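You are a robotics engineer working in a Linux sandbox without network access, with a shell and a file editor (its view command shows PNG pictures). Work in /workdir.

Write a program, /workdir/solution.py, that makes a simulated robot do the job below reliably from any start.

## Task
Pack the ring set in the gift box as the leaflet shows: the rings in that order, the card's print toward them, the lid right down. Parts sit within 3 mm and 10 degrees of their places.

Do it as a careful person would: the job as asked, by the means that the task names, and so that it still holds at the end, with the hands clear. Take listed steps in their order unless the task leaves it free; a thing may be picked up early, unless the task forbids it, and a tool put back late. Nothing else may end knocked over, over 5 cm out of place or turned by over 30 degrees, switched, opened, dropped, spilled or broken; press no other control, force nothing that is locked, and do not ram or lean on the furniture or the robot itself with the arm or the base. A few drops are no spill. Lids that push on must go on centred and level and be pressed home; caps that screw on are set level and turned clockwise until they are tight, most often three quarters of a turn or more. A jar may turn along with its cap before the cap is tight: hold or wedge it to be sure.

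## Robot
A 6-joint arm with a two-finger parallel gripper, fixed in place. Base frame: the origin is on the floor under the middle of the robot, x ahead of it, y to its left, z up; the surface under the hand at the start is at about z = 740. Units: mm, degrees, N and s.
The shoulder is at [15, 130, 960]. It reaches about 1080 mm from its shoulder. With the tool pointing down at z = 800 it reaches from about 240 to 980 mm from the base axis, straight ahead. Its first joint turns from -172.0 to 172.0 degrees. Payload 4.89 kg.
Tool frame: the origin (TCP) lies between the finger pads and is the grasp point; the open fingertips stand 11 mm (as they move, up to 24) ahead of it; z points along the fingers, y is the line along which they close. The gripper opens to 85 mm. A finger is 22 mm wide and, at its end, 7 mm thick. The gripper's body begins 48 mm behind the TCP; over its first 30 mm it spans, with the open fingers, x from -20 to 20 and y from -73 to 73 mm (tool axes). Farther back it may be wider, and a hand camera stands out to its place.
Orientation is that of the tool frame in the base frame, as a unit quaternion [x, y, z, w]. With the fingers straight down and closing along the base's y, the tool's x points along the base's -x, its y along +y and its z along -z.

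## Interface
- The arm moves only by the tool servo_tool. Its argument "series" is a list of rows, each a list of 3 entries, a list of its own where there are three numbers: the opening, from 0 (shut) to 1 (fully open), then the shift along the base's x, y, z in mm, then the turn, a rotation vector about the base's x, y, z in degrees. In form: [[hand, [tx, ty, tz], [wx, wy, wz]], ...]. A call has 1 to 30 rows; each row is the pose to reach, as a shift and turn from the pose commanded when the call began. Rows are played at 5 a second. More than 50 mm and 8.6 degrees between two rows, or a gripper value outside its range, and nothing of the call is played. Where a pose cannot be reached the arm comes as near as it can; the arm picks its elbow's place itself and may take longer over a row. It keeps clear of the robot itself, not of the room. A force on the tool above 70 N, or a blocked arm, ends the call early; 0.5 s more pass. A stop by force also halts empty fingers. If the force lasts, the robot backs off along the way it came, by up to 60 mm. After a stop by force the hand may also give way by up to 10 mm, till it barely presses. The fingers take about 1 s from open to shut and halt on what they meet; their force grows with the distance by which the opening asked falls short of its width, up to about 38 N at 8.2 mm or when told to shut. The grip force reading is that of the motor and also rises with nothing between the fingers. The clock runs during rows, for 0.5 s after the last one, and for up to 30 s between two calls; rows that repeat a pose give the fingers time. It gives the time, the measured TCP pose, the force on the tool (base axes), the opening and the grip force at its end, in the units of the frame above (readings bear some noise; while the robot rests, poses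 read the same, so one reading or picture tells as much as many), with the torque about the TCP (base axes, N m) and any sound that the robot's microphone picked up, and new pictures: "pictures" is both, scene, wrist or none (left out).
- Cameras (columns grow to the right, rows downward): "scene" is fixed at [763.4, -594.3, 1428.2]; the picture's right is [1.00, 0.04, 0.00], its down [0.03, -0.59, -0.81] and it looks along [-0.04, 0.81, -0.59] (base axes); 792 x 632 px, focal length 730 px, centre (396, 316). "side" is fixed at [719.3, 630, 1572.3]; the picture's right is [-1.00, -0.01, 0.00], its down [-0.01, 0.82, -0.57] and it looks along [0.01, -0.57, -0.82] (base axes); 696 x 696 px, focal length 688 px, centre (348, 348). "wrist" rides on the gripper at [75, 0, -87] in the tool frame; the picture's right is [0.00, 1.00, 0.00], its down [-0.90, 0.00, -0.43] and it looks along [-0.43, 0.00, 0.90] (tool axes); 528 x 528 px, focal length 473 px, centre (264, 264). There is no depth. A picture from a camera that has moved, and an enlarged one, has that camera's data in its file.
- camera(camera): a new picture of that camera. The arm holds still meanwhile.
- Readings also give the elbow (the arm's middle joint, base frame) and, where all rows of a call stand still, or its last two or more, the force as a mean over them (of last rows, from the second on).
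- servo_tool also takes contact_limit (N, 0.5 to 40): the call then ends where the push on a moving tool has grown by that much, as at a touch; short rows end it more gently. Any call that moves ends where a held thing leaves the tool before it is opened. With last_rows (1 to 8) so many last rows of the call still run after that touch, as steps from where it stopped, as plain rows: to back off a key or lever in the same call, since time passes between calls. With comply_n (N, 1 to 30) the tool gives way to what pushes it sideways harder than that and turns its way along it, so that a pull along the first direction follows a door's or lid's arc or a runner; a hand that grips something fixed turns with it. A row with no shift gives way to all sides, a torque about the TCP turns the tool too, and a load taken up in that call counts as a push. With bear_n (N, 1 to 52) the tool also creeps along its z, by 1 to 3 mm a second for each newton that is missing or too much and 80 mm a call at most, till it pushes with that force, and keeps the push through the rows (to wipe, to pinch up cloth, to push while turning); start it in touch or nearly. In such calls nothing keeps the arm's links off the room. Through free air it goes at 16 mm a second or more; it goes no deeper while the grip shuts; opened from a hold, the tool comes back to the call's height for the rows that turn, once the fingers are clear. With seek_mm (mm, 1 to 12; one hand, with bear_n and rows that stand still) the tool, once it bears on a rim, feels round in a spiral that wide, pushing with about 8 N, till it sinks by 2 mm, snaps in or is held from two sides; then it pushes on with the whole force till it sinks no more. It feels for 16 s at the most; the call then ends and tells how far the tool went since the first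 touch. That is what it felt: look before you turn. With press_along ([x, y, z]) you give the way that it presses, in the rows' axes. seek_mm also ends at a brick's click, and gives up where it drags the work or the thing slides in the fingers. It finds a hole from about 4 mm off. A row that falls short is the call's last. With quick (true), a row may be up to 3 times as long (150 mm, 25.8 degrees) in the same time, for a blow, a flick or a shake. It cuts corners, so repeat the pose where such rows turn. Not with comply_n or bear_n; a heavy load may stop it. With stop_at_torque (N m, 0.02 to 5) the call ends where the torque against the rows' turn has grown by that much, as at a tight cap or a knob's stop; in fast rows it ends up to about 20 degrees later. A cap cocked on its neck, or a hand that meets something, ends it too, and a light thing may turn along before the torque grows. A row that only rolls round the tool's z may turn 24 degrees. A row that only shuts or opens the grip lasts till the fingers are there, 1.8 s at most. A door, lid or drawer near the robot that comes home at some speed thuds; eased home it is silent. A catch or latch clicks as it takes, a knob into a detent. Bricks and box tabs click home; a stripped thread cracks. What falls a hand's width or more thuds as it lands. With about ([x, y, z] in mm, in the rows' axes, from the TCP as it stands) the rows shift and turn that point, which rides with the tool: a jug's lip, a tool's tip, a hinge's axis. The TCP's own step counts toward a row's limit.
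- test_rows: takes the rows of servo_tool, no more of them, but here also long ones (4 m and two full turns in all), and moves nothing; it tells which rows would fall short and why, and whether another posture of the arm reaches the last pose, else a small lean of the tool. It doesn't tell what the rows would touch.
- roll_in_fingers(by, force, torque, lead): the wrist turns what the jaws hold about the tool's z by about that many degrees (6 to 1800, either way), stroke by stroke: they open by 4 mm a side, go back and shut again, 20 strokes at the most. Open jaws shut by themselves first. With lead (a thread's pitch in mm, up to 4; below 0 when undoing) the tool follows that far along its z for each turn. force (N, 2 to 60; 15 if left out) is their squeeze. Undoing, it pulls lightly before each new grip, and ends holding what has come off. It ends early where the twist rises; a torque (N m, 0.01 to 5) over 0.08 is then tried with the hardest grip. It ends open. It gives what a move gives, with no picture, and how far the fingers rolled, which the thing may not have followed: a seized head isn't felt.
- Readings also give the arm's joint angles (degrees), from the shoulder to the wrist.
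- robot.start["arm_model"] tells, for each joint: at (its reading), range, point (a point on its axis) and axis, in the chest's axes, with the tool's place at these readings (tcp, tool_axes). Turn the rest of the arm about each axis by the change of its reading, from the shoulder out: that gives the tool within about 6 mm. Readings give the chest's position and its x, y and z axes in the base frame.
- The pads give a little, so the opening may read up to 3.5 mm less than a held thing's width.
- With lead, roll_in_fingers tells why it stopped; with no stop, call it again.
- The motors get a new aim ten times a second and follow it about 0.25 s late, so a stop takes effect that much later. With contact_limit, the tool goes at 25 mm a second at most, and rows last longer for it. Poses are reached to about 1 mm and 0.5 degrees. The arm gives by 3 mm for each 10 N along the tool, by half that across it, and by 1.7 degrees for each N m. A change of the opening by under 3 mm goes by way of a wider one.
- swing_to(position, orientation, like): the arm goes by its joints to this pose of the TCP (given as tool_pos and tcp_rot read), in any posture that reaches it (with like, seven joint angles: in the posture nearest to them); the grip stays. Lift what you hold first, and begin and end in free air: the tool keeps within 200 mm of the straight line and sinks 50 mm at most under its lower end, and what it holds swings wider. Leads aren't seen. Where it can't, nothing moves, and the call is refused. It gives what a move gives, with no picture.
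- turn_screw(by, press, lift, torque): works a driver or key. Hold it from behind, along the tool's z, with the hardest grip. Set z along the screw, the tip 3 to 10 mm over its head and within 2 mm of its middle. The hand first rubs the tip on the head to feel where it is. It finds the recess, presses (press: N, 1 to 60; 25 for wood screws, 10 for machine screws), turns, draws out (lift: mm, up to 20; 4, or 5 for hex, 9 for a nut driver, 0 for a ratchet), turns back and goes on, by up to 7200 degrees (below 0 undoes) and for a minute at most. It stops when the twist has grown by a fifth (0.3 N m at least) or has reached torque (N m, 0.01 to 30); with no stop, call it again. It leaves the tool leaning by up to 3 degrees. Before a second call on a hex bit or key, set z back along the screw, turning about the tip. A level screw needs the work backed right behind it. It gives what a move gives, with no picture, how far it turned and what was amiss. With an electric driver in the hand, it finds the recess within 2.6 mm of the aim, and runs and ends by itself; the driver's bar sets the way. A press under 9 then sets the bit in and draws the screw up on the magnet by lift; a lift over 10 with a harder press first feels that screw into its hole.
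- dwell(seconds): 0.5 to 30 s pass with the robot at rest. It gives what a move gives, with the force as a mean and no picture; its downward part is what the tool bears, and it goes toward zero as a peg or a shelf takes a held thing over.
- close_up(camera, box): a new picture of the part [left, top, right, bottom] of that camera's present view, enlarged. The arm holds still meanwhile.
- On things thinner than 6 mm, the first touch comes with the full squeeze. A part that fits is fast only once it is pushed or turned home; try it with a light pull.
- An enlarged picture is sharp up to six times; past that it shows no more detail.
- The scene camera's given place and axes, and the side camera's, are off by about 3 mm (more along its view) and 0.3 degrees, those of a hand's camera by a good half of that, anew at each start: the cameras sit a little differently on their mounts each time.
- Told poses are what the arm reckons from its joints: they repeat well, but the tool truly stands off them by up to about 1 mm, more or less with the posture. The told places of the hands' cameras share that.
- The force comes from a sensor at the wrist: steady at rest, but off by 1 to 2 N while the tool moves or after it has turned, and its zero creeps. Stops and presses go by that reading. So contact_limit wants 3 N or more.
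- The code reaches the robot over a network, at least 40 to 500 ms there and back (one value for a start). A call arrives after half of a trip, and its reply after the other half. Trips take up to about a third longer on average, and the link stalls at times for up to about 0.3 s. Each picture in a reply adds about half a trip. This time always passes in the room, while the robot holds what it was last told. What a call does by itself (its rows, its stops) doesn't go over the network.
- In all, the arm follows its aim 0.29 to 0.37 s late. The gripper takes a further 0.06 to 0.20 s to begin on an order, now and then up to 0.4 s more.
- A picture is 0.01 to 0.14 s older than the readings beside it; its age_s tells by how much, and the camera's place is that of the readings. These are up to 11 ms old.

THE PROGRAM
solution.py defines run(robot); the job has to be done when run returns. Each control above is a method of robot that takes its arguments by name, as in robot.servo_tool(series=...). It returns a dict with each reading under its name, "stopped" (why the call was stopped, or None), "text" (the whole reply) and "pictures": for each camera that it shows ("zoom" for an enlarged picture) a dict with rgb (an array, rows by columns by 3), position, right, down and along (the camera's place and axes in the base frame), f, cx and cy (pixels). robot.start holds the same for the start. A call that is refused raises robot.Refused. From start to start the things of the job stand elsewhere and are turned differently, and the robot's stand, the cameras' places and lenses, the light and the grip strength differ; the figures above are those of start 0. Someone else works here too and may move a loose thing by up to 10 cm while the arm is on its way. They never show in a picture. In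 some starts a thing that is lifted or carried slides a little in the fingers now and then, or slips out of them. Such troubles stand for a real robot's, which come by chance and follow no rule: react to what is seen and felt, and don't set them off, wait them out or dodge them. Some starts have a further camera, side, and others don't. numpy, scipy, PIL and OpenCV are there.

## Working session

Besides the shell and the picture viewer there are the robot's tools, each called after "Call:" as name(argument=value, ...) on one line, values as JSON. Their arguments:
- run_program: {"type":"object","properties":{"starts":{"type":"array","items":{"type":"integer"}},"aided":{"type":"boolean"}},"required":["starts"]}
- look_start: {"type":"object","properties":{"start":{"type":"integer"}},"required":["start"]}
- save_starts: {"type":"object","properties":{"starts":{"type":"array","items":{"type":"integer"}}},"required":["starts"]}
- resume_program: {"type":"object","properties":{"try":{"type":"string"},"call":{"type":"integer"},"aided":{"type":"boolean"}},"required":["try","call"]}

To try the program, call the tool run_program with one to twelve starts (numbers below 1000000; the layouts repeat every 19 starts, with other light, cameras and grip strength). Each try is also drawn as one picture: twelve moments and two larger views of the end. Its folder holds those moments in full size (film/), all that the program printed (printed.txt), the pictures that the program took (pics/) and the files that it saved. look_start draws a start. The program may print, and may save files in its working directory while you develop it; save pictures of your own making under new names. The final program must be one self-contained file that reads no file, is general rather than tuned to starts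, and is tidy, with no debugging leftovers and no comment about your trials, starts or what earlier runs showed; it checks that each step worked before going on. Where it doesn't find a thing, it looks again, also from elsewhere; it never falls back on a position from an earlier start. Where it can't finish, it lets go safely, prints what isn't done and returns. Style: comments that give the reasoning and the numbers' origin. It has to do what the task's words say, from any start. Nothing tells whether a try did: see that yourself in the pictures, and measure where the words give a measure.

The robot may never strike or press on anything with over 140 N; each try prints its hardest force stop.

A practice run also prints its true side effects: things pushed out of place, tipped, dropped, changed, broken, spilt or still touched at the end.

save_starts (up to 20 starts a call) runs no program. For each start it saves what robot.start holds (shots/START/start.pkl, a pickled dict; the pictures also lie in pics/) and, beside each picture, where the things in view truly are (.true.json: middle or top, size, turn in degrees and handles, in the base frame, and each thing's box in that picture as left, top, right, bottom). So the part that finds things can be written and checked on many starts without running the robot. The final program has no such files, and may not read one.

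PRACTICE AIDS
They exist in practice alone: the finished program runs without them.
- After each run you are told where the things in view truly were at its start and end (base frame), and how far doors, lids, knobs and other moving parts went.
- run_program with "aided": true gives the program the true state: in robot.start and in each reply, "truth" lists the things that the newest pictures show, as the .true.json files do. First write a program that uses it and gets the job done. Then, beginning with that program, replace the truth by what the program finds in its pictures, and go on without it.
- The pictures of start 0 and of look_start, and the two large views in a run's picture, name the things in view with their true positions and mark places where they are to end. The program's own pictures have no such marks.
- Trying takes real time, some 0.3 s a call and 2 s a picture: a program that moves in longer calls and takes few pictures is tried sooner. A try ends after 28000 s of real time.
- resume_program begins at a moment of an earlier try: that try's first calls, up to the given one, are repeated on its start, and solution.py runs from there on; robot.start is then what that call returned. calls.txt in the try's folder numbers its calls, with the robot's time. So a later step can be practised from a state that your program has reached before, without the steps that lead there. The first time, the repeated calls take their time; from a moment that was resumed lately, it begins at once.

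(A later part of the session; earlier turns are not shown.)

```bash
cd /workdir/dev; cat src/60_job.py
```

```text
# ----------------------------------------------------------------------------- grips
class Grip:
    """A way to hold a part: the tool's pose in the part's frame, and how it rates.

    The pads close along `closing` on `point`, which lies `depth` behind the fingertips
    and `aside` off the fingers' middle. They come and go `spare` wider than the part.
    For a pinch, the tips first go on down by feel to what the part lies on.
    """

    def __init__(self, point, closing, approach, width, depth, aside, spare, cost, pinch=False):
        axes = np.stack([np.cross(closing, approach), closing, approach], 1)
        self.planned = pose(axes, point) @ shift(-aside, 0, depth - fingertip(width))
        self.tool = self.planned  # until it is measured in the fingers
        self.width, self.spare, self.cost, self.pinch = width, spare, cost, pinch


def leaning(axis, degrees, way=-Z):
    return apply(spin(axis, degrees), way)


def face_grips(size, depth, spares, offsets, leans, face=Z):
    """Grips across a block from one of its long faces, leaning along its length."""
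    closing = np.cross(face, X)
    for way, lean, x, spare in itertools.product((1, -1), leans, offsets, spares):
        # The tips' lower corner is what goes `depth` below the face.
        height = np.abs(face) @ size / 2 - depth + 11 * abs(np.sin(np.radians(lean)))
        yield Grip(x * X + height * face, way * closing, leaning(closing, lean, -face),
                   np.abs(closing) @ size, 0, 0, spare,
                   .7 * abs(lean) + abs(x) + 10 * (spare < spares[0]))


# (depth, aside) at the corners of the tips: a slanting finger gets low with those alone.
CORNER_HOLDS = [(edge, side * (11 - edge)) for edge in (5, 3.5, 2.6, 2.1, 1.7) for side in (1, -1)]


def stone_grips(leans):
    """Across the stone: the only grip that leaves room for the rings in the next slots."""
    for way, lean, aside, spare in itertools.product((1, -1), leans, (0, 4, -4, 7, -7), (9, 4)):
        yield Grip(Z * STONE_Z, way * Y, leaning(Y, lean), 11, 5, aside, spare,
                   min(abs(lean), 60) / 2 + 2 * abs(aside) + 8 * (spare < 9))


def band_grips():
    """Across the band's two flat sides, from any direction: for rings that lie or lean."""
    for way, lean, height, (depth, aside), spare in itertools.product(
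            (1, -1), range(0, 360, 10), (2, 5), CORNER_HOLDS + [(5, 0), (2.5, 0)], (9, 4)):
        yield Grip(Z * height, way * X, leaning(X, lean), 2 * BAND, depth, aside, spare,
                   30 / depth + abs(aside) / 2 + height + 8 * (spare < 9))


def hoop_grips():
    """Across the band's width, away from the stone: for rings that stand on their side."""
    for way, lean, spare in itertools.product((1, -1), range(90, 271, 15), (9, 4)):
        approach = leaning(Y, lean)
        yield Grip(-4 * Z - 4 * approach, way * Y, approach, 2 * BAND_HALF_WIDTH, 0, 0, spare,
                   25 + 8 * (spare < 9))


def span_grips():
    """Down on a lying ring and across it at any angle: for tight places."""
    band, normals = band_curve(64)
    rim = np.r_[band, stone_surface(normals)] * [1, 0, 1]
    for closing in (leaning(Y, angle) for angle in range(0, 360, 15)):
        ends = rim[np.argsort(rim @ closing)[[0, -1]]]
        width, skew = (round(np.ptp(ends @ way), 1) for way in (closing, np.cross(closing, Y)))
        # A lying ring rests on band and stone, and so slopes by 9 degrees.
        for side, slope, aside, spare in itertools.product((Y, -Y), (-9, 9), (0, 1, -1), (9, 4)):
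            if skew < width / 3:  # or it would twist out of the fingers
                yield Grip(ends.mean(0), leaning(X, slope, closing), leaning(X, slope, side), width,
                           2, aside * (8 - skew / 2), spare,
                           30 + 2 * skew + 6 * abs(aside) + 8 * (spare < 9), pinch=True)


def edge_grips():
    """Across the length or the height of a card that has fallen."""
    for way, closing, face, lean, offset, depth, spare in itertools.product(
            (1, -1), (X, Z), (Y, -Y), (0, 45, -45), (0, 8, -8), (4, 2, -.15), (7, 4)):
        approach, width = leaning(closing, lean, -face), closing @ CARD
        corner = -np.sign(np.cross(way * closing, approach) @ face * abs(lean))
        yield Grip(offset * np.cross(closing, Y), way * closing, approach, width, depth,
                   corner * (11 - depth), spare, 5 * (4 - depth) + abs(offset) + 8 * (spare < 7),
                   pinch=depth < 0)


def final_grips(name):
    """The grips with which a part can go into its place; those that lean reach farther."""
    leans, offsets = (0, 10, -10, 20, -20, 32, -32), (0, 12, -12, 25, -25)
    if name == "pad":  # 10 mm of it stand above the box's rim
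        return list(face_grips(PAD, 8, (16, 7), offsets, leans))
    if name == "lid":
        return list(face_grips(LID, 20, (16, 7), offsets, leans))
    if name == "card":  # held high, so that the fingers' backs stay above the stones
        return list(face_grips(CARD, 9, (7, 4), offsets[:1], leans))
    return list(stone_grips(range(-45, 46, 15)))


def all_grips(name):
    """Also the grips for moving a part aside, or turning it by up to a right angle."""
    leans = (0, 45, -45)
    if name in STONE_COLOURS:
        more = [band_grips(), span_grips(), hoop_grips(), stone_grips((60, -60, 90, -90))]
    elif name == "card":
        more = [edge_grips()] + [face_grips(CARD, 18, (9,), (0, 10, -10), leans, face) for face in (Z, -Z)]
    else:
        more = [face_grips(SIZES[name], 19, (16, 7), (0, 25, -25), leans, face) for face in (Z, -Z, Y, -Y)]
    return final_grips(name) + list(itertools.chain(*more))


def backed_off(tool, distance):
    """The pose that much higher, moved so that the pads slide along what they held."""
    closing = tool[:3, 1]
    return shift(*distance * unit(Z - closing * closing[2])) @ tool


def slant_cost(tool):
    return (180 - tilt(tool)) ** 2 / 100


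@functools.lru_cache(maxsize=None)
def swept_skin(width, spare):
    return np.r_[hand_skin(width + spare), hand_skin(width)]


def tightness(tool, grip, floors, blocks):
    """A cost for the hand's lack of room at a pose; infinite if it has none."""
    skin = swept_skin(grip.width, grip.spare)
    points = apply(tool, skin)
    if Bench.room(points, floors) < .6:
        return np.inf
    # Parts of the hand far from the tips are known less well, and swing wider.
    doubt = np.clip(-skin[:, 2] / 15, 0, 6)
    room = min((block_distance(points, block) - doubt).min() for block in blocks)
    return np.inf if room < .4 else 30 / min(room, 5) - 6


def plan(bench, name, grips, goals, limit=140):
    """The cheapest (grip, goal) under the limit with room for the hand at both ends, or None."""
    part, blocks = bench.things[name], bench.obstacles(name)
    # The arm's idea of height drifts by up to 1 mm over the table. The part rests on
    # board or table, so it shows their height right here.
    low = lowest_point(name, part) - bench.board[2, 3]
    rise = min((low, low + BOARD[2]), key=abs)
    floors = bench.floors(rise if abs(rise) < 2 else 0)
    least, best = limit, None
    ranked = sorted(((grip.cost + slant_cost(part @ grip.tool)
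                      + min(slant_cost(goal @ grip.tool) for goal in goals), grip)
                     for grip in grips), key=lambda option: option[0])
    for cost, grip in ranked:
        if cost > least:
            break
        tool = part @ grip.tool
        # With the camera on the hand's lower side, the last look would be a grazing one.
        cost += tightness(tool, grip, floors, blocks) + 40 * max(0, -tool[2, 0])
        if cost >= least or None in (bench.effort(tool), bench.effort(backed_off(tool, 35))):
            continue
        cost += bench.effort(tool) / 60
        angles = bench.arm.joints_for(tool)
        for goal in goals:
            total = cost + tightness(goal @ grip.tool, grip, bench.floors(), blocks)
            effort = bench.effort(goal @ grip.tool, angles) if total < least else None
            if effort is not None and total + effort / 20 < least:
                least, best = total + effort / 20, (grip, goal)
    DEBUG("plan", name, (least, best), part)
    return best


def free_spot(bench, name):
    """The place on the board, near its middle, with the most room round the part."""
    spots = np.array([(x, y, 5) for x in range(-180, 190, 10) for y in range(-60, 60, 10)])
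    half = X * (0 if name in STONE_COLOURS else (LID[0] - LID[1]) / 2)
    room = np.min([block_distance(apply(bench.board, spots + end * half), block)
                   for block in bench.obstacles(name) for end in (-1, 0, 1)], 0)
    x, y, _ = spots[np.argmax(np.minimum(room, 60) - np.abs(spots[:, 0]) / 12)]
    return bench.board @ shift(x, y, 0)


def plan_aside(bench, name, grips):
    """Set a part upright on a free spot, or the card in its holder.

    What one grip cannot turn that far is turned part of the way. A ring is laid down, or
    set down leaning by 40 degrees so that it falls flat; other parts go on end or side.
    """
    ring = name in STONE_COLOURS
    spots = [free_spot(bench, name) @ spin(Z, yaw) for yaw in range(0, 360, 30 if ring else 180)]
    slots = [bench.card_in_holder @ shift(0, 0, -CARD[2] / 2) @ spin(Z, yaw) for yaw in (0, 180)]
    stands = slots if name == "card" else spots
    choices = [(stands, [pose()])]
    if ring:
        lies = pose(bench.things[name][:3, :3])
        toppling = [spin(np.cross(lies[:3, 1], Z), roll) @ lies for roll in (40, -40)]
        choices += [(spots, [spin(X, 81), spin(X, -81)]), (spots, toppling)]
    else:
        rolls = (90, -90) if name == "card" else (90, -90, 180)
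        choices += [(stands, [spin(Y, 90), spin(Y, -90)]), (spots, [spin(X, r) for r in rolls])]
    # Costs above 90 mean a hand that leans by over 50 degrees: those come last.
    for limit, (places, turns) in itertools.product((90, 140), choices):
        goals = [place @ shift(0, 0, -lowest_point(name, turn)) @ turn
                 for place in places for turn in turns]
        if all(gap(goal, bench.things[name])[0] > 8 or gap(goal, bench.things[name])[1] > 20 for goal in goals):
            found = plan(bench, name, grips, goals, limit)
            if found:
                return found
    return None


# --------------------------------------------------------------------------- the job
class Packer:
    """Picks the parts up and puts them in their places."""

    def __init__(self, robot):
        self.arm = Arm(robot)
        self.bench = Bench(self.arm)
        self.order = []               # the rings from left to right
        self.packed = []              # the parts seen to be in their places
        self.held = self.grip = None  # the name of the part in the fingers, and its Grip

    def homes(self, name):
        """Where a part belongs; rings and lid may go in either way round."""
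        things = self.bench.things
        if name == "pad":
            return [turned_like(things["box"], self.bench.board) @ PAD_IN_BOX]
        seat = level(things["pad"] @ shift(0, 0, PAD[2] / 2)) @ shift(0, 0, -DEPTHS[name])
        if name == "card":
            return [seat @ shift(0, CARD_SLOT_Y, CARD[2] / 2)]
        if name == "lid":
            home = seat @ shift(0, 0, LID[2] / 2)
        else:
            home = seat @ shift((self.order.index(name) - 1.5) * RING_PITCH, RING_SLOT_Y, BAND)
        return [home, home @ spin(Z, 180)]

    def is_home(self, name):
        """Well within the task's 3 mm and 10 degrees; pad and lid must lie quite flat."""
        distance, angle = (1.6, 2) if name in ("pad", "lid") else (2.5, 8)
        gaps = (gap(self.bench.things[name], home) for home in self.homes(name))
        DEBUG("home", name, min((step_between(pose(), inv(home) @ self.bench.things[name]) for home in self.homes(name)), key=np.linalg.norm))
        return any(d < distance and a < angle for d, a in gaps)

    # ---- handling
    def holding(self):
        """The pads give a little, so a held part reads too narrow, by 3.5 mm at most."""
        width = self.grip.width
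        return max(width - 3.5, width / 3) < self.arm.width < width + 3

    def check_hold(self):
        if not self.holding():
            raise Trouble(f"the {title(self.held)} is not in the fingers")

    def clear_of(self, name, tool):
        """The pose above that one at which the fingertips are 10 mm over the part."""
        return backed_off(tool, max(30, highest_point(name, self.bench.things[name]) + 35 - tool[2, 3]))

    def pick(self, name, grip):
        arm, bench = self.arm, self.bench
        part = bench.things[name]
        arm.set_opening(grip.width + grip.spare)
        bench.go(self.clear_of(name, part @ grip.tool))
        # A last look: the part may have been moved, and this posture has its own error.
        view = arm.view("wrist", part[:3, 3], SPANS[name])
        view.blocks += bench.obstacles(name, "lid")
        rating, part = best_fit(OUTLINES[name], [part], [view], CLOSE, (.3, .3, .15, .05, .05, .1))
        DEBUG("last", name, rating, part, [view], bench.things[name])
        if rating < (.55 if name in STONE_COLOURS else .3):  # of the card, one edge may show
            raise Trouble(f"the {title(name)} is no longer where it was")
        for height, stride in ((6, 5), (0, 2)):
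            if arm.move(backed_off(part @ grip.tool, height), stride, contact_limit=6):
                raise Trouble(f"the fingers met something on the way to the {title(name)}")
        if grip.pinch:
            arm.move(backed_off(arm.aim, -5), 1, contact_limit=4)
            arm.move(arm.measured)
            grip.planned = grip.tool = inv(part) @ arm.aim
        arm.set_opening(grip.width - 6)  # squeezes with about 25 N
        self.held, self.grip = name, grip
        del bench.things[name]
        DEBUG("gripped", name)
        self.check_hold()
        arm.move(backed_off(arm.aim, 20), 4)
        self.check_hold()

    def sight_target(self, target, held):
        """Look at what the held part goes into or over, with every camera.

        Gives the shift from the target's noted pose to its pose as seen from here, and the
        fixed cameras' pictures, set right on it. So the arm's and cameras' errors drop out.
        """
        arm, bench, name = self.arm, self.bench, self.held
        noted, outline = bench.things[target], OUTLINES[target]
        in_front = bench.obstacles(target, "lid") + placed(held, BLOCKS[name]) * (name != "lid")
        view = arm.view("wrist", noted[:3, 3], 130)
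        view.blocks += in_front
        rating, seen = best_fit(outline, [noted], [view], CLOSE[1:], (.3, .3, .05, .01, .01, .1))
        DEBUG("target", target, rating, seen, [view], noted)
        drift, views = seen @ inv(noted) if rating > .55 else pose(), []
        for camera in arm.fixed_cameras:
            view = arm.view(camera, noted[:3, 3] + 20 * Z, max(130, SPANS[name]))
            hand, view.blocks = view.blocks, view.blocks + in_front
            error, _ = fit_mount([view], [(view, OUTLINES[known], drift @ bench.things[known])
                                          for known in {"box", target}])
            DEBUG("fixed", camera, agreement(outline, drift @ noted, [view]), error)
            if agreement(outline, drift @ noted, [view]) > .6:
                arm.mount_error[camera] = error
                view.blocks = hand + bench.obstacles("lid")
                views.append(view)
        if rating < .55 and not views:
            raise Trouble(f"the {target} is no longer where it was")
        return drift, views

    def sight_held(self, goal, target=None):
        """Measure how the part sits in the fingers; gives the goal as now seen.

        The wrist camera sees a ring or the card only edge-on; over the box the fixed
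        cameras add the view from the side.
        """
        arm, name, outline = self.arm, self.held, OUTLINES[self.held]
        views = [arm.view("wrist", (arm.aim @ inv(self.grip.tool))[:3, 3], SPANS[name])]
        guess = arm.aim @ inv(self.grip.tool)
        if target:
            drift, more = self.sight_target(target, guess)
            goal, views = drift @ goal, views + more
        # A domed stone can tip between the pads; any part can slide and swing along them.
        pads = arm.aim @ shift(0, 0, fingertip(self.grip.width) - 4.5)
        tips = [spin(X, a) for a in (range(-12, 13, 3) if name in STONE_COLOURS else [0])]
        slides = [shift(x, 0, z) @ spin(Y, swing)
                  for x in (-4, 0, 4) for z in (-4, 0, 4) for swing in (-25, -12, 0, 12, 25)]
        tight, loose = (.7, .2, .7, 4, 3, 1.5), (2, .2, 2, 4, 8, 3)
        rating, part = best_fit(outline, [guess], views, CLOSE, tight, pads)
        around = arm.aim @ inv(self.grip.planned)
        for moves, reaches, freedom in ((tips, CLOSE, tight), (slides, NARROWING[4:], loose),
                                        (tips, CLOSE, tight)):
            guesses = [pads @ move @ inv(pads) @ around for move in moves]
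            _, other = best_fit(outline, guesses, views, reaches, freedom, pads)
            other = best_fit(outline, [other], views, CLOSE, tight, pads)
            if other[0] > rating + .04:
                rating, part = other
            if rating > SURE[name] - .1:
                break
            around = part if moves is slides else around
        DEBUG("held", name, rating, part, views, guess)
        if rating < SURE[name] / 2:
            raise Trouble(f"the {title(name)} does not show in the fingers")
        self.grip.tool = inv(part) @ arm.aim
        return goal

    def carry(self, goal, above):
        tool = shift(0, 0, above) @ goal @ self.grip.tool
        hanging = max(T[2, 3] - lowest_point(self.held, T @ inv(self.grip.tool))
                      for T in (self.arm.aim, tool))
        self.bench.go(tool, hanging)
        self.check_hold()

    def lower(self, goal, depth):
        """Bring the part down by feel, into an opening that deep. Tells whether it went in."""
        arm, tool = self.arm, goal @ self.grip.tool
        if arm.move(shift(0, 0, depth + 4) @ tool, 3, contact_limit=4):
            return False
        arm.settle(shift(0, 0, depth + 2.5) @ tool, goal[:3, 1])
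        # The arm gives by 1.2 mm before the touch is felt, hence the aim below the seat.
        arm.move(shift(0, 0, -2.5) @ tool, 1, contact_limit=4)
        DEBUG("lowered", self.held, step_between(tool, arm.measured))
        if 1.5 < (arm.measured - tool)[2, 3] < depth - 4:  # it has entered but rubs
            arm.move(shift(0, 0, -3) @ tool, 1, contact_limit=10)
            DEBUG("pushed", self.held, step_between(tool, arm.measured))
        short = (arm.measured - tool)[2, 3]
        arm.move(arm.measured)  # take the load off, or the hand springs down as it opens
        return short < depth / 3

    def let_go(self):
        arm, name = self.arm, self.held
        self.bench.things[name] = arm.aim @ inv(self.grip.tool)
        self.held = None
        arm.set_opening(self.grip.width + self.grip.spare)
        arm.move(self.clear_of(name, arm.aim), 6)

    def insert(self, goal, depth, target):
        """Put the held part into an opening, trying a little to each side if it lands on the rim."""
        # The lid has to pass over the card and the rings first.
        above = depth + (CARD[2] - CARD_SLOT_DEPTH + 6 if self.held == "lid" else 10)
        self.carry(goal, above)
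        for x, y in ((0, 0), (0, 0), (0, .6), (0, -.6), (.8, 0), (-.8, 0), (0, 1.2), (0, -1.2)):
            seen = self.sight_held(goal, target)
            if gap(shift(0, 0, above) @ seen @ self.grip.tool, self.arm.aim)[1] > 3:
                self.arm.move(shift(0, 0, above) @ seen @ self.grip.tool, 3)  # it had swung
                seen = self.sight_held(goal, target)
            if self.lower(seen @ shift(x, y, 0), depth):
                self.let_go()
                return
            self.arm.move(shift(0, 0, above) @ seen @ self.grip.tool, 3)
            self.check_hold()
        raise Trouble(f"the {title(self.held)} does not go in")

    def set_down(self, goal):
        if self.held == "card" and abs(goal[2, 1]) < .5:
            self.insert(goal, HOLDER_SLOT_DEPTH, "holder")
        else:
            self.carry(goal, 15)
            self.lower(self.sight_held(goal), 0)
            self.let_go()

    def press_lid(self, grip, force):
        """Go down on the lid with shut fingers. Tells whether they met its top."""
        arm, tool = self.arm, self.bench.things["lid"] @ grip.tool
        above = self.clear_of("lid", tool)
        arm.set_opening(0)
        self.bench.go(above)
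        met = arm.move(tool, 1.5, contact_limit=force)
        DEBUG("pressed", "lid", step_between(tool, arm.measured))
        arm.move(above, 6)
        return bool(met)

    def empty_hand(self):
        """After a mishap: get clear, and set down what is still in the fingers."""
        arm, name = self.arm, self.held
        arm.play([arm.aim] * 4)  # fingers that have lost a part take a while to shut
        if name and not self.holding():
            self.held = None
            arm.set_opening(arm.width + self.grip.spare)
        arm.move(backed_off(arm.aim, 30), 6)
        if self.held:
            self.bench.things[name] = arm.aim @ inv(self.grip.tool)
            found = plan_aside(self.bench, name, [self.grip])
            del self.bench.things[name]
            if not found:
                raise Trouble(f"there is no room to set the {title(name)} down")
            self.set_down(found[1])

    def move_aside(self, name):
        found = plan_aside(self.bench, name, all_grips(name))
        if found:
            self.pick(name, found[0])
            self.set_down(found[1])
        return bool(found)

    def advance(self, name):
        """Put a part in its place, or else do what makes that possible."""
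        things = self.bench.things
        found = plan(self.bench, name, final_grips(name), self.homes(name))
        if found and name == "lid" and not self.press_lid(found[0], 4):
            things[name] = things[name] @ spin(X, 180)  # clear as it is, it looks the same upside down
        elif found:
            self.pick(name, found[0])
            self.insert(found[1], DEPTHS[name], "box" if name == "pad" else "pad")
            if name == "lid":
                middle = min(face_grips(LID, 8, (0,), (0,), (0,)),
                             key=lambda grip: gap(things[name] @ grip.tool, self.arm.aim)[1])
                self.press_lid(middle, 15)
        elif not self.move_aside(name):
            loose = [(gap(things[name], things[other])[0], other) for other in self.steps
                     if other in things and other not in self.packed + [name]]
            if not any(self.move_aside(other) for distance, other in sorted(loose) if distance < 110):
                raise Trouble(f"the fingers have no room at the {title(name)}")

    def take_stock(self):
        """Look over the table, and measure each thing that is not where it was last seen."""
        bench = self.bench
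        bench.survey()
        for name in [name for name in ("pad", "box", *STONE_COLOURS, "card", "lid")
                     if name not in bench.things or not bench.still_there(name)]:
            DEBUG("stock", name)
            with contextlib.suppress(Stuck):  # it is looked for again when it is needed
                bench.locate(name, self.moved_along(name))
        for name in {"box", "pad"} - set(bench.things):
            raise Stuck(f"the {name} is not to be seen")

    def moved_along(self, name):
        """Where a part is if the box has been moved with all that is packed in it."""
        if not self.packed or name == "pad" or "pad" not in self.bench.things:
            return None
        if name == "box":
            return self.bench.things["pad"] @ inv(PAD_IN_BOX)
        return self.homes(name)[0] if name in self.packed else None

    def pack(self, name):
        """Work on a part until it is seen to be in its place."""
        bench, stale = self.bench, name not in self.packed
        for _ in range(14):
            try:
                if self.held:
                    self.empty_hand()
                if stale:
                    self.take_stock()
                    stale = False
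                bench.locate(name)
                if self.is_home(name):
                    return
                self.advance(name)
            except Trouble as trouble:
                print(f"Trying again: {trouble}.")
                stale = True
            bench.overview = []
        raise Stuck(f"the {title(name)} could not be put in its place")

    @property
    def steps(self):
        return ["pad", *self.order, "card", "lid"]

    def run(self):
        self.order = self.bench.get_bearings()
        print("The leaflet's order:", ", ".join(self.order))
        for name in self.steps:
            if name == "lid":  # what it will cover has to be right first
                for earlier in self.packed:
                    self.pack(earlier)
            self.pack(name)
            self.packed.append(name)
            print(f"The {title(name)} is in its place.")


def run(robot):
    packer = Packer(robot)
    try:
        packer.run()
    except (Stuck, Trouble, robot.Refused) as trouble:
        missing = [title(name) for name in packer.steps if name not in packer.packed]
        print(f"Giving up: {trouble}. Not packed: {', '.join(missing)}.")
        with contextlib.suppress(Trouble):
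            packer.empty_hand()
```

```bash
cd /workdir/dev; cat build.py x_debug.py x_drop.py show.sh st.py ed.py pic.py fake.py; sed -n 1,80p ds.py; ls ../runs | tail -30; ls ../shots | head -50 | tr '\n' ' '; nproc; df -h /workdir | tail -1
```

```text
import sys,glob,re
# usage: build.py [extra files...]  -> solution.py ; always also lib.py (sources only)
src=''.join(open(f).read() for f in sorted(glob.glob('/workdir/dev/src/*.py'))).rstrip()+'\n'
clean=re.sub(r'(?m)^ *DEBUG\(.*\n','',src)
open('/workdir/dev/lib.py','w').write(clean)
out=(src if 'x_debug.py' in sys.argv else clean)+''.join('\n\n'+open('/workdir/dev/'+f).read() for f in sys.argv[1:])
compile(out,'solution.py','exec')
open('/workdir/solution.py','w').write(out)
import pickle, time, traceback
np.set_printoptions(precision=2,suppress=True,linewidth=200)
_S={'truth':{},'n':0,'calls':0,'last':None}
CAP=800
import builtins
def print(*a):
    with open('log.txt','a') as f: builtins.print(*a,file=f)
    if str(a[0]).startswith(('Trying','Giving','Trace','The lid')): builtins.print(*a)
def _tr(name,T):
    key={'box':'blue gift box','pad':'ring pad','card':'care card','lid':'clear lid'}.get(name,name+' stone ring'); t=_S['truth'].get(key)
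    if T is None: return 'none'
    c=apply(T,Z*3.2*(name in STONE_COLOURS)); s='at %s yaw %.1f tilt %.1f'%(c.round(1),heading(T[:3,0]),tilt(T))
    return s+(' TRUE %s %s %s'%(t['centre'],t['yaw'],t['tilt']) if t else '')
def DEBUG(kind,name,*a):
    r=_S['last']; pre='[%d %.0fs] %s %s'%(_S['calls'],r['time'],kind,name)
    if kind in('measure','expect','last','held','target'):
        rating,T,views=a[:3]; _S['n']+=1
        print(pre,'#%d'%_S['n'],'%.2f/%d'%(rating,len(views)),_tr(name,T),*(['d',step_between(pose(),inv(a[3])@T)] if len(a)>3 else []))
        ims=[]
        for v in views:
            im=v.rgb.copy()
            if T is not None:
                P,_,off,cl=find_edges(v,OUTLINES[name],T,.5)
                for p,c in zip(v.project(P),cl): cv2.circle(im,tuple(np.int32(np.round(p*16))),16,(255,0,0) if c>.5 else (0,0,255),-1,cv2.LINE_AA,4)
            ims.append(cv2.resize(im,(im.shape[1]*528//im.shape[0],528)))
        cv2.imwrite('d%03d_%s_%s.jpg'%(_S['n'],kind,name),np.hstack(ims)[...,::-1])
        pickle.dump((kind,name,rating,T,[{k:x for k,x in v.__dict__.items() if k!='lab'} for v in views],a[3:]),open('d%03d.pkl'%_S['n'],'wb'))
    elif kind=='plan':
        cost,p=a[0]
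        print(pre,'%.0f'%cost,*([] if p is None else ['w',p[0].width,'spare',p[0].spare,'cost %.0f'%p[0].cost,'slants %.0f %.0f'%(180-tilt(a[1]@p[0].tool),180-tilt(p[1]@p[0].tool)),'goal',p[1][:3,3]]))
    elif kind=='fixed': print(pre,'%.2f'%a[0],step_between(pose(),a[1]))
    else: print(pre,*a,'w',r['gripper_width'],r['finger_force'],'F',r['force'])
class _Proxy:
    def __init__(s,r): s.r=r; s.start=r.start; s.Refused=r.Refused; _S['last']=r.start
    def __getattr__(s,n):
        def f(**k):
            if _S['calls']>CAP: raise KeyError('cap')
            r=getattr(s.r,n)(**k); _S['calls']+=1
            for t in r.get('truth') or []: _S['truth'][t['name']]=t
            if 'tool_pos' in r: _S['last']=r
            known=('stopped','text','time','tool_pos','tcp_rot','force','wrist_torque','gripper_width','finger_force','joint angles','elbow',"joints allow a turn about the tool's z of",'chest position','chest axes','truth','pictures')
            extra={k:v for k,v in r.items() if k not in known and 'mean' not in k and not k.startswith('stopped')}
            if n=='servo_tool' and (extra or r['stopped']): print('   [%d]'%_S['calls'],'NOTE',(r['stopped'] or '')[:70],extra)
            return r
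        return f
_run=run
def run(robot):
    try: _run(_Proxy(robot))
    except Exception: print(traceback.format_exc()[-1500:])
import os
_rng=np.random.default_rng(int.from_bytes(os.urandom(4),'little'))
DROP={'pad':.6,'card':1,'lid':.7,'green':.2,'orange':.2,'purple':.2,'teal':.2}
CAP=1100
_carry=Packer.carry
def _c(self,goal,above):
    p=DROP.pop(self.held,0)
    if _rng.random()<p:
        real=self.arm.robot; name=self.held
        class Once:
            def servo_tool(s,series,**k):
                if len(series)<8: return real.servo_tool(series=series,**k)
                self.arm.robot=real
                n=int(_rng.integers(min(5,len(series)-2),len(series)))
                print('Trace DROP',name,'row',n,'of',len(series))
                rows=[[r[0] if i<n else min(1,r[0]+.13),r[1],r[2]] for i,r in enumerate(series[:n+3])]
                r=dict(real.servo_tool(series=rows,**k)); r['stopped']='injected drop'; return r
            def __getattr__(s,n): return getattr(real,n)
        self.arm.robot=Once()
    _carry(self,goal,above)
Packer.carry=_c
#!/bin/bash
f=/workdir/runs/$1/log.txt; [ -f $f ] || f=/workdir/runs/$1/printed.txt
grep -v -e '] fixed' $f | grep -E "${2:-.}" | cut -c1-${3:-170}
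import cv2,numpy as np,sys,glob
a=[cv2.imread(glob.glob('/workdir/runs/%s/d%03d_*.jpg'%(f.split(':')[0],int(f.split(':')[1])))[0]) for f in sys.argv[1:]]
w=max(x.shape[1] for x in a)
M=np.vstack([np.pad(x,((0,0),(0,w-x.shape[1]),(0,0))) for x in a]); s=min(1,1400/max(M.shape))
cv2.imwrite('/tmp/m.png',cv2.resize(M,None,fx=s,fy=s,interpolation=cv2.INTER_AREA))
def sub(f,a,b,n=1):
    p='/workdir/dev/'+(f if f.startswith('x_') else 'src/'+[x for x in __import__('os').listdir('/workdir/dev/src') if x.startswith(f)][0])
    s=open(p).read(); assert s.count(a)==n,(f,s.count(a),a[:70]); open(p,'w').write(s.replace(a,b))
def between(f,a,z,b):
    p='/workdir/dev/src/'+[x for x in __import__('os').listdir('/workdir/dev/src') if x.startswith(f)][0]
    s=open(p).read(); assert s.count(a)==1,(f,s.count(a),a[:70]); i=s.index(a); j=s.index(z,i+1) if z else len(s); open(p,'w').write(s[:i]+b+s[j:])
from ds import *
import json
def pic(run,n):
    f=glob.glob(f'../runs/{run}/pics/{n:03d}_*.png')[0]; j=json.load(open(f[:-4]+'.json')); j['rgb']=cv2.imread(f)[...,::-1].copy(); return View(j,pose())
from ds import *
import json
KEY={'box':'blue gift box','pad':'ring pad','card':'care card','lid':'clear lid'}
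class R:
    def __init__(s,n): s.start=pickle.load(open(f'../shots/{n}/start.pkl','rb'))
try: TH=pickle.load(open('things.pkl','rb'))
except Exception:
    TH={}
    for s in range(19,38):
        d=data(s); S=views(d,'survey',CAL[s]); B=d['board']; TR=d['pics'][-1]['truth']; th={}
        grey=np.median(S[1].flattened(S[1].rgb,B,(300,180),3).reshape(-1,3),0)
        for n in ('green','orange','purple','teal','pad','lid'):
            k=KEY.get(n,n+' stone ring'); V=views(d,KEY.get(n,n),CAL[s]); r,T=MEASURES[n](V,grey,np.array(TR[k]['centre'])); th[n]=by_its_slots(V,T) if n=='pad' else T
            if n in KEY: print(s,n,round(r,2),(th[n][:3,3]-TR[k]['centre']),round(heading(th[n][:3,0])-TR[k]['yaw']),round(tilt(th[n])),TR[k]['tilt'])
        TH[s-19]=(B,find_leaflet(views(d,'leaflet',CAL[s])[0],grey,B),th,grey)
    pickle.dump(TH,open('things.pkl','wb'))
def packer(n):
    p=Packer(R(n)); b=p.bench; b.board,b.leaflet,th,b.grey=TH[n]; b.things=dict(th); B=b.board
    b.things.update(box=B@shift(0,40,8),rack=B@shift(*RACK_AT),holder=B@shift(*HOLDER_AT),pink=B@shift(-135,-65,16.6)); b.things['card']=b.card_in_holder
    p.order=['green','orange','purple','teal']; return p
def desc(b,name,f):
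    if not f: return 'NONE'
    g,goal=f; return 'w%.0f c%.0f s%.0f/%.0f->%.0f'%(g.width,g.cost,180-tilt(b.things[name]@g.tool),180-tilt(goal@g.tool),tilt(goal))
import pickle,glob,sys,time
from lib import *
from mont import montage
np.set_printoptions(precision=2,suppress=True,linewidth=190)
def data(s): return pickle.load(open(glob.glob(f'../runs/00[567]_start{s}/data.pkl')[0],'rb'))
def views(d,tag,err=None):
    o=[]
    for p in d['pics']:
        if p['tag']==tag:
            v=View(p['pic'],pose() if err is None else err); v.w=p['w']; v.truth=p['truth']
            v.tool=v.told@inv(WRIST_CAMERA) if 'box_' not in tag else p['aim']
            v.blocks=placed(v.tool,hand_blocks(v.w)); o.append(v)
    return o
def calib(d):
    F=views(d,'finger')+views(d,'boxF'); V=F+views(d,'box')
    e,T=fit_mount(V,[(v,finger_outline(v.w),v.tool) for v in F])
    e2,T=fit_mount(V,[(v,finger_outline(v.w),v.tool) for v in F],box_outline,d['board']@shift(0,40,8))
    return e,e2,T,V
def draw(v,outline,T,im=None,col=(255,0,0)):
    im=v.rgb.copy() if im is None else im
    P,a,off,cl=find_edges(v,outline,T,.5)
    for p,c in zip(v.project(P),cl): cv2.circle(im,tuple(np.int32(np.round(p*16))),16,col if c>.5 else (0,0,255),-1,cv2.LINE_AA,4)
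    return im
try: CAL=pickle.load(open('cal.pkl','rb'))
except Exception: CAL={}
def dbg(path):
    kind,name,rating,T,vs,extra=pickle.load(open(path,'rb')); out=[]
    for d in vs:
        v=View.__new__(View); v.__dict__.update(d)
        v.lab=cv2.GaussianBlur(cv2.cvtColor(np.float32(v.rgb)/255,cv2.COLOR_RGB2Lab)*np.float32([1,1.5,1.5]),(0,0),.7); out.append(v)
    return name,rating,T,out,extra
012_start23
012_start3
012_start5
013_start0
014_start40
014_start44
014_start46
014_start48
015_start39
015_start41
015_start43
015_start45
015_start47
015_start49
015_start50
015_start51
015_start52
015_start53
015_start54
015_start55
016_start56
016_start57
016_start60
016_start61
016_start62
016_start66
016_start67
016_start68
016_start70
016_start72
0 1 10 11 12 13 14 15 16 17 18 2 3 4 5 6 7 8 9 2
/dev/vda        252G   11G   71G  13% /
```

```bash
cd /workdir/dev; ./show.sh 016_start72 | head -60; ls ../runs/016_start72/pics | grep png | head -80 | tr '\n' ' '
```

```text
[29 46s] board 0.9064041009161952 [697.29  46.15 751.89] -44.98672377113577 w 84.7 0.1 F [-0.1, -1.4, 2.7]
The leaflet's order: green, orange, purple, teal
[35 60s] stock pad w 84.7 0.0 F [0.5, -1.9, 2.6]
[56 108s] stock green w 84.7 0.0 F [0.5, -2.6, 2.5]
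[60 118s] measure green #1 0.95/2 at [595.8  86.3 765.5] yaw -86.5 tilt 0.6 TRUE [596.0, 87.0, 766.0] -87.0 0
[60 118s] stock orange w 84.7 0.1 F [1.4, -2.9, 2.1]
[64 126s] measure orange #2 0.88/2 at [448.7 203.9 753.1] yaw -0.6 tilt 0.7 TRUE [449.0, 204.0, 754.0] 179.0 0
[64 126s] stock purple w 84.7 0.1 F [1.5, -7.4, 5.4]
[87 153s] measure purple #3 0.91/2 at [552.5 -18.9 743.9] yaw -0.0 tilt 81.5 TRUE [553.0, -18.0, 744.0] -180.0 81
[87 153s] stock teal w 84.7 0.1 F [-2.4, 7.7, -5.6]
[91 161s] measure teal #4 0.94/2 at [485.6 127.5 765.4] yaw -9.5 tilt 0.5 TRUE [486.0, 128.0, 766.0] -9.0 0
[91 161s] stock pink w 84.7 0.0 F [-1.4, 3.9, -3.4]
[148 210s] stock card w 84.7 0.0 F [0.3, -2.0, 3.0]
[153 221s] expect card #5 0.87/2 at [750.2 -98.5 771.2] yaw -44.7 tilt 1.6 TRUE [750.0, -98.0, 771.0] -45.0 0 d [-0.32  0.08  0.26  1.47  0.7   0.26]
[153 221s] stock lid w 84.7 0.1 F [-1.8, 3.6, -3.0]
[157 259s] measure lid #6 0.33/2 at [558.9  77.4 777.5] yaw 135.1 tilt 80.6 TRUE [807.0, -29.0, 770.0] 80.0 0
[161 270s] measure lid #7 0.22/2 at [ 625.7 -208.7  767.2] yaw 44.9 tilt 3.0 TRUE [807.0, -29.0, 770.0] 80.0 0
[171 301s] measure lid #8 0.25/2 at [852.   11.2 784.1] yaw 135.7 tilt 92.8 TRUE [807.0, -29.0, 770.0] 80.0 0
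[175 311s] measure lid #9 0.43/2 at [829.1  86.5 774.4] yaw 134.5 tilt 8.5 TRUE [807.0, -29.0, 770.0] 80.0 0
[177 319s] measure lid #10 0.16/3 at [744.9 237.6 782.5] yaw 45.5 tilt 8.6 TRUE [807.0, -29.0, 770.0] 80.0 0
[187 350s] measure lid #11 0.22/2 at [ 915.8 -214.1  772.4] yaw 135.6 tilt 78.3 TRUE [807.0, -29.0, 770.0] 80.0 0
[191 360s] measure lid #12 0.17/2 at [ 886.2 -227.1  790.5] yaw 134.0 tilt 76.3 TRUE [807.0, -29.0, 770.0] 80.0 0
[202 394s] measure lid #13 0.17/2 at [841.7  17.2 783.5] yaw 148.8 tilt 79.2 TRUE [807.0, -29.0, 770.0] 80.0 0
[206 404s] measure lid #14 0.20/2 at [ 893.9 -188.8  772.2] yaw 135.8 tilt 83.6 TRUE [807.0, -29.0, 770.0] 80.0 0
Giving up: the pad is not to be seen. Not packed: pad, green ring, orange ring, purple ring, teal ring, card, lid.
000_scene.png 000_side.png 000_wrist.png 001_scene.png 002_wrist.png 003_side.png 005_wrist.png 008_wrist.png 011_wrist.png 015_wrist.png 016_zoom.png 019_wrist.png 020_zoom.png 022_wrist.png 023_zoom.png 026_wrist.png 031_wrist.png 034_wrist.png 036_wrist.png 039_wrist.png 041_wrist.png 044_wrist.png 047_wrist.png 049_wrist.png 052_wrist.png 058_wrist.png 060_wrist.png 063_wrist.png 067_wrist.png 069_wrist.png 072_wrist.png 074_zoom.png 077_zoom.png 079_zoom.png 082_zoom.png 086_wrist.png 087_zoom.png 088_zoom.png 089_zoom.png 090_zoom.png 092_wrist.png 093_zoom.png 094_zoom.png 095_zoom.png 096_zoom.png 099_wrist.png 100_zoom.png 101_zoom.png 102_zoom.png 103_zoom.png 105_zoom.png 108_zoom.png 110_zoom.png 113_zoom.png 115_wrist.png 116_zoom.png 117_zoom.png 118_zoom.png 119_zoom.png 121_wrist.png 123_zoom.png 124_zoom.png 125_zoom.png 126_zoom.png 128_wrist.png 129_zoom.png 130_zoom.png 131_zoom.png 132_zoom.png 137_wrist.png 138_zoom.png 139_zoom.png 140_zoom.png 141_zoom.png 144_wrist.png 145_zoom.png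 146_zoom.png 147_zoom.png 148_zoom.png 150_wrist.png 
```

```bash
cd /workdir/dev; cat mont.py; python3 -c "
import cv2,numpy as np
a=[cv2.resize(cv2.imread('../runs/016_start72/pics/'+n+'.png'),(528,528)) for n in ['000_scene','005_wrist','031_wrist','034_wrist','036_wrist','000_side']]
cv2.imwrite('/tmp/m.png',np.vstack([np.hstack(a[:3]),np.hstack(a[3:])]))"
```

```text
import sys,pickle,cv2,numpy as np
def montage(ims,out,cols=3,sz=None):
    if sz: ims=[cv2.resize(i,(sz,sz),interpolation=cv2.INTER_AREA) for i in ims]
    h=max(i.shape[0] for i in ims); w=max(i.shape[1] for i in ims)
    rows=(len(ims)+cols-1)//cols; M=np.zeros((rows*h,cols*w,3),np.uint8)
    for k,i in enumerate(ims): M[k//cols*h:k//cols*h+i.shape[0],k%cols*w:k%cols*w+i.shape[1]]=i
    cv2.imwrite(out,M[...,::-1])
if __name__=='__main__':
    cols=int(sys.argv[1]); sz=int(sys.argv[2])
    ims=[pickle.load(open(f,'rb'))['rgb'] if f.endswith('pkl') else cv2.imread(f)[...,::-1] for f in sys.argv[3:]]
    montage(ims,'/tmp/m.png',cols,sz or None)
```

View /tmp/m.png

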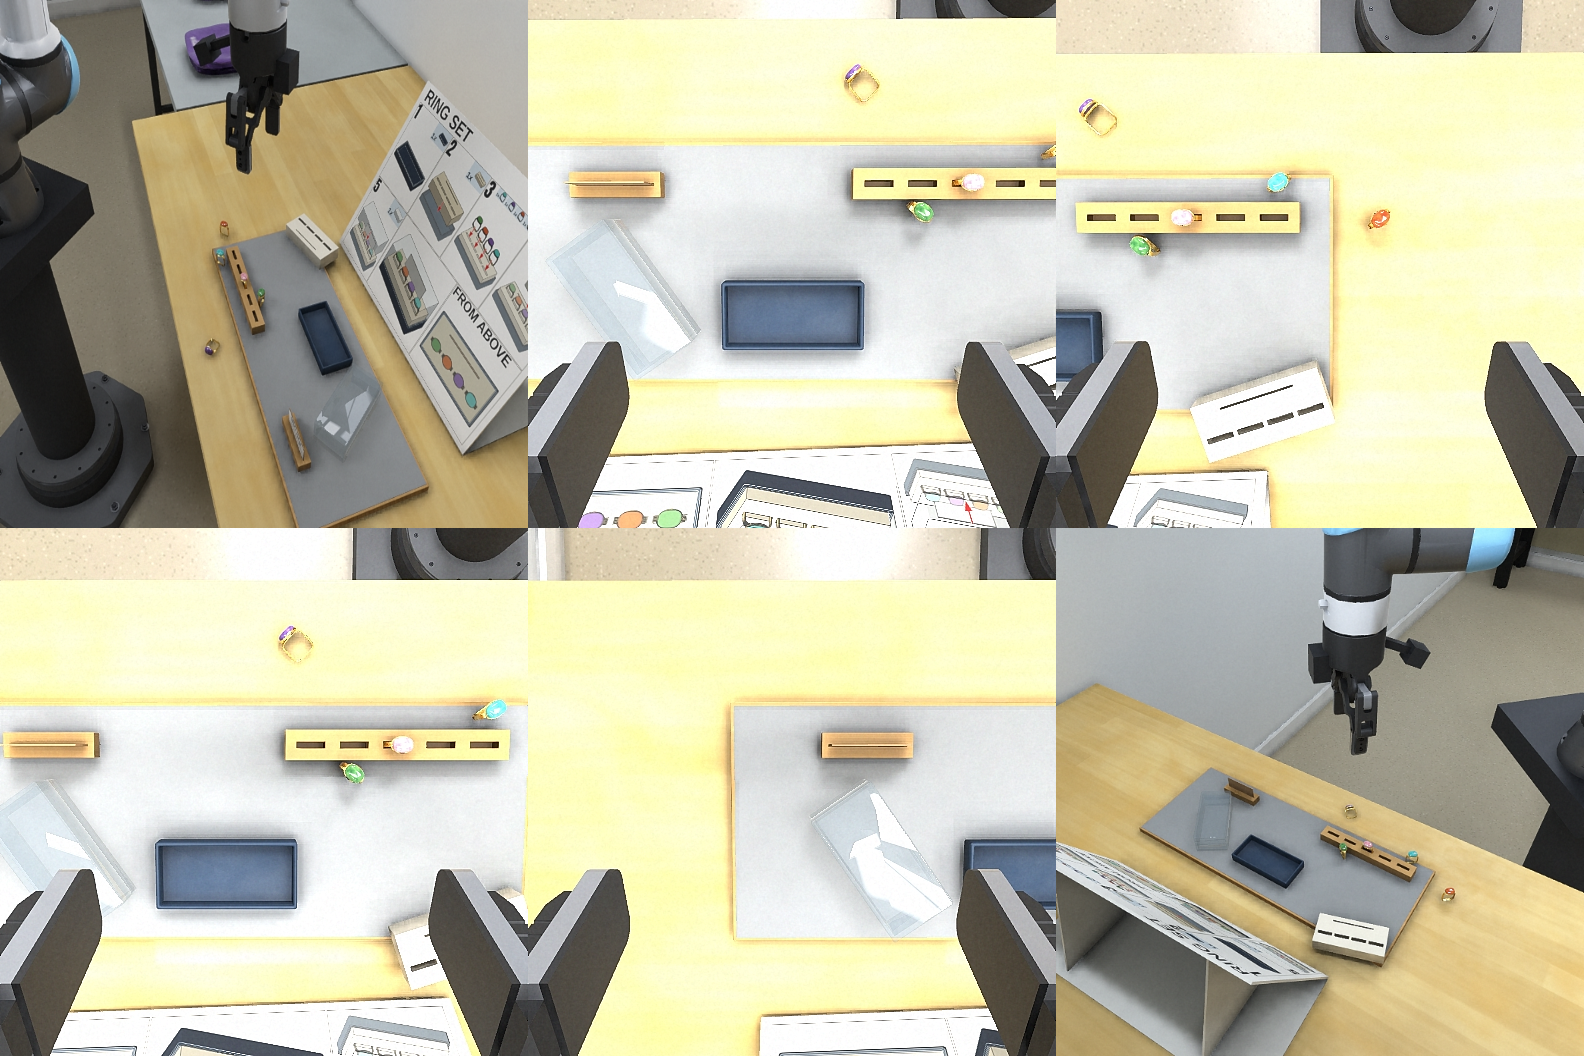

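Call:
save_starts(starts=[1000,1001,1002,1003,1004,1005,1006,1007,1008,1009,1010,1011,1012,1013,1014,1015,1016,1017,1018,1019])

```text
shots/1000: start.pkl, pics/000_scene.true.json, pics/000_wrist.true.json, pics/000_side.true.json
shots/1001: start.pkl, pics/000_scene.true.json, pics/000_wrist.true.json, pics/000_side.true.json
shots/1002: start.pkl, pics/000_scene.true.json, pics/000_wrist.true.json, pics/000_side.true.json
shots/1003: start.pkl, pics/000_scene.true.json, pics/000_wrist.true.json, pics/000_side.true.json
shots/1004: start.pkl, pics/000_scene.true.json, pics/000_wrist.true.json, pics/000_side.true.json
shots/1005: start.pkl, pics/000_scene.true.json, pics/000_wrist.true.json, pics/000_side.true.json
shots/1006: start.pkl, pics/000_scene.true.json, pics/000_wrist.true.json, pics/000_side.true.json
shots/1007: start.pkl, pics/000_scene.true.json, pics/000_wrist.true.json, pics/000_side.true.json
shots/1008: start.pkl, pics/000_scene.true.json, pics/000_wrist.true.json, pics/000_side.true.json
shots/1009: start.pkl, pics/000_scene.true.json, pics/000_wrist.true.json, pics/000_side.true.json
shots/1010: start.pkl, pics/000_scene.true.json, pics/000_wrist.true.json, pics/000_side.true.json
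shots/1011: start.pkl, pics/000_scene.true.json, pics/000_wrist.true.json, pics/000_side.true.json
shots/1012: start.pkl, pics/000_scene.true.json, pics/000_wrist.true.json, pics/000_side.true.json
shots/1013: start.pkl, pics/000_scene.true.json, pics/000_wrist.true.json, pics/000_side.true.json
shots/1014: start.pkl, pics/000_scene.true.json, pics/000_wrist.true.json, pics/000_side.true.json
shots/1015: start.pkl, pics/000_scene.true.json, pics/000_wrist.true.json, pics/000_side.true.json
shots/1016: start.pkl, pics/000_scene.true.json, pics/000_wrist.true.json, pics/000_side.true.json
shots/1017: start.pkl, pics/000_scene.true.json, pics/000_wrist.true.json, pics/000_side.true.json
shots/1018: start.pkl, pics/000_scene.true.json, pics/000_wrist.true.json, pics/000_side.true.json
shots/1019: start.pkl, pics/000_scene.true.json, pics/000_wrist.true.json, pics/000_side.true.json
```

```bash
ls /workdir/shots/1000 /workdir/shots/1000/pics; cat /workdir/shots/1000/pics/000_wrist.json | head -c 600
```

```text
/workdir/shots/1000:
pics
start.pkl

/workdir/shots/1000/pics:
000_scene.json
000_scene.png
000_scene.true.json
000_side.json
000_side.png
000_side.true.json
000_wrist.json
000_wrist.png
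000_wrist.true.json
{"position": [461.7, 159.9, 1117.5], "right": [0.0002, 1.0, 0.0036], "down": [0.9036, -0.0018, 0.4284], "along": [0.4284, 0.0032, -0.9036], "f": 472.7, "cx": 264.0, "cy": 264.0, "age_s": 0.045}
```

Call:
save_starts(starts=[1020,1021,1022,1023,1024,1025,1026,1027,1028,1029,1030,1031,1032,1033,1034,1035,1036,1037,1038,1039])

```text
shots/1020: start.pkl, pics/000_scene.true.json, pics/000_wrist.true.json, pics/000_side.true.json
shots/1021: start.pkl, pics/000_scene.true.json, pics/000_wrist.true.json, pics/000_side.true.json
shots/1022: start.pkl, pics/000_scene.true.json, pics/000_wrist.true.json, pics/000_side.true.json
shots/1023: start.pkl, pics/000_scene.true.json, pics/000_wrist.true.json, pics/000_side.true.json
shots/1024: start.pkl, pics/000_scene.true.json, pics/000_wrist.true.json, pics/000_side.true.json
shots/1025: start.pkl, pics/000_scene.true.json, pics/000_wrist.true.json, pics/000_side.true.json
shots/1026: start.pkl, pics/000_scene.true.json, pics/000_wrist.true.json, pics/000_side.true.json
shots/1027: start.pkl, pics/000_scene.true.json, pics/000_wrist.true.json, pics/000_side.true.json
shots/1028: start.pkl, pics/000_scene.true.json, pics/000_wrist.true.json, pics/000_side.true.json
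shots/1029: start.pkl, pics/000_scene.true.json, pics/000_wrist.true.json, pics/000_side.true.json
shots/1030: start.pkl, pics/000_scene.true.json, pics/000_wrist.true.json, pics/000_side.true.json
shots/1031: start.pkl, pics/000_scene.true.json, pics/000_wrist.true.json, pics/000_side.true.json
shots/1032: start.pkl, pics/000_scene.true.json, pics/000_wrist.true.json, pics/000_side.true.json
shots/1033: start.pkl, pics/000_scene.true.json, pics/000_wrist.true.json, pics/000_side.true.json
shots/1034: start.pkl, pics/000_scene.true.json, pics/000_wrist.true.json, pics/000_side.true.json
shots/1035: start.pkl, pics/000_scene.true.json, pics/000_wrist.true.json, pics/000_side.true.json
shots/1036: start.pkl, pics/000_scene.true.json, pics/000_wrist.true.json, pics/000_side.true.json
shots/1037: start.pkl, pics/000_scene.true.json, pics/000_wrist.true.json, pics/000_side.true.json
shots/1038: start.pkl, pics/000_scene.true.json, pics/000_wrist.true.json, pics/000_side.true.json
shots/1039: start.pkl, pics/000_scene.true.json, pics/000_wrist.true.json, pics/000_side.true.json
```

Call:
save_starts(starts=[1040,1041,1042,1043,1044,1045,1046,1047,1048,1049,1050,1051,1052,1053,1054,1055,1056,1057,1058,1059])

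```text
shots/1040: start.pkl, pics/000_scene.true.json, pics/000_wrist.true.json, pics/000_side.true.json
shots/1041: start.pkl, pics/000_scene.true.json, pics/000_wrist.true.json, pics/000_side.true.json
shots/1042: start.pkl, pics/000_scene.true.json, pics/000_wrist.true.json, pics/000_side.true.json
shots/1043: start.pkl, pics/000_scene.true.json, pics/000_wrist.true.json, pics/000_side.true.json
shots/1044: start.pkl, pics/000_scene.true.json, pics/000_wrist.true.json, pics/000_side.true.json
shots/1045: start.pkl, pics/000_scene.true.json, pics/000_wrist.true.json, pics/000_side.true.json
shots/1046: start.pkl, pics/000_scene.true.json, pics/000_wrist.true.json, pics/000_side.true.json
shots/1047: start.pkl, pics/000_scene.true.json, pics/000_wrist.true.json, pics/000_side.true.json
shots/1048: start.pkl, pics/000_scene.true.json, pics/000_wrist.true.json, pics/000_side.true.json
shots/1049: start.pkl, pics/000_scene.true.json, pics/000_wrist.true.json, pics/000_side.true.json
shots/1050: start.pkl, pics/000_scene.true.json, pics/000_wrist.true.json, pics/000_side.true.json
shots/1051: start.pkl, pics/000_scene.true.json, pics/000_wrist.true.json, pics/000_side.true.json
shots/1052: start.pkl, pics/000_scene.true.json, pics/000_wrist.true.json, pics/000_side.true.json
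shots/1053: start.pkl, pics/000_scene.true.json, pics/000_wrist.true.json, pics/000_side.true.json
shots/1054: start.pkl, pics/000_scene.true.json, pics/000_wrist.true.json, pics/000_side.true.json
shots/1055: start.pkl, pics/000_scene.true.json, pics/000_wrist.true.json, pics/000_side.true.json
shots/1056: start.pkl, pics/000_scene.true.json, pics/000_wrist.true.json, pics/000_side.true.json
shots/1057: start.pkl, pics/000_scene.true.json, pics/000_wrist.true.json, pics/000_side.true.json
shots/1058: start.pkl, pics/000_scene.true.json, pics/000_wrist.true.json, pics/000_side.true.json
shots/1059: start.pkl, pics/000_scene.true.json, pics/000_wrist.true.json, pics/000_side.true.json
```

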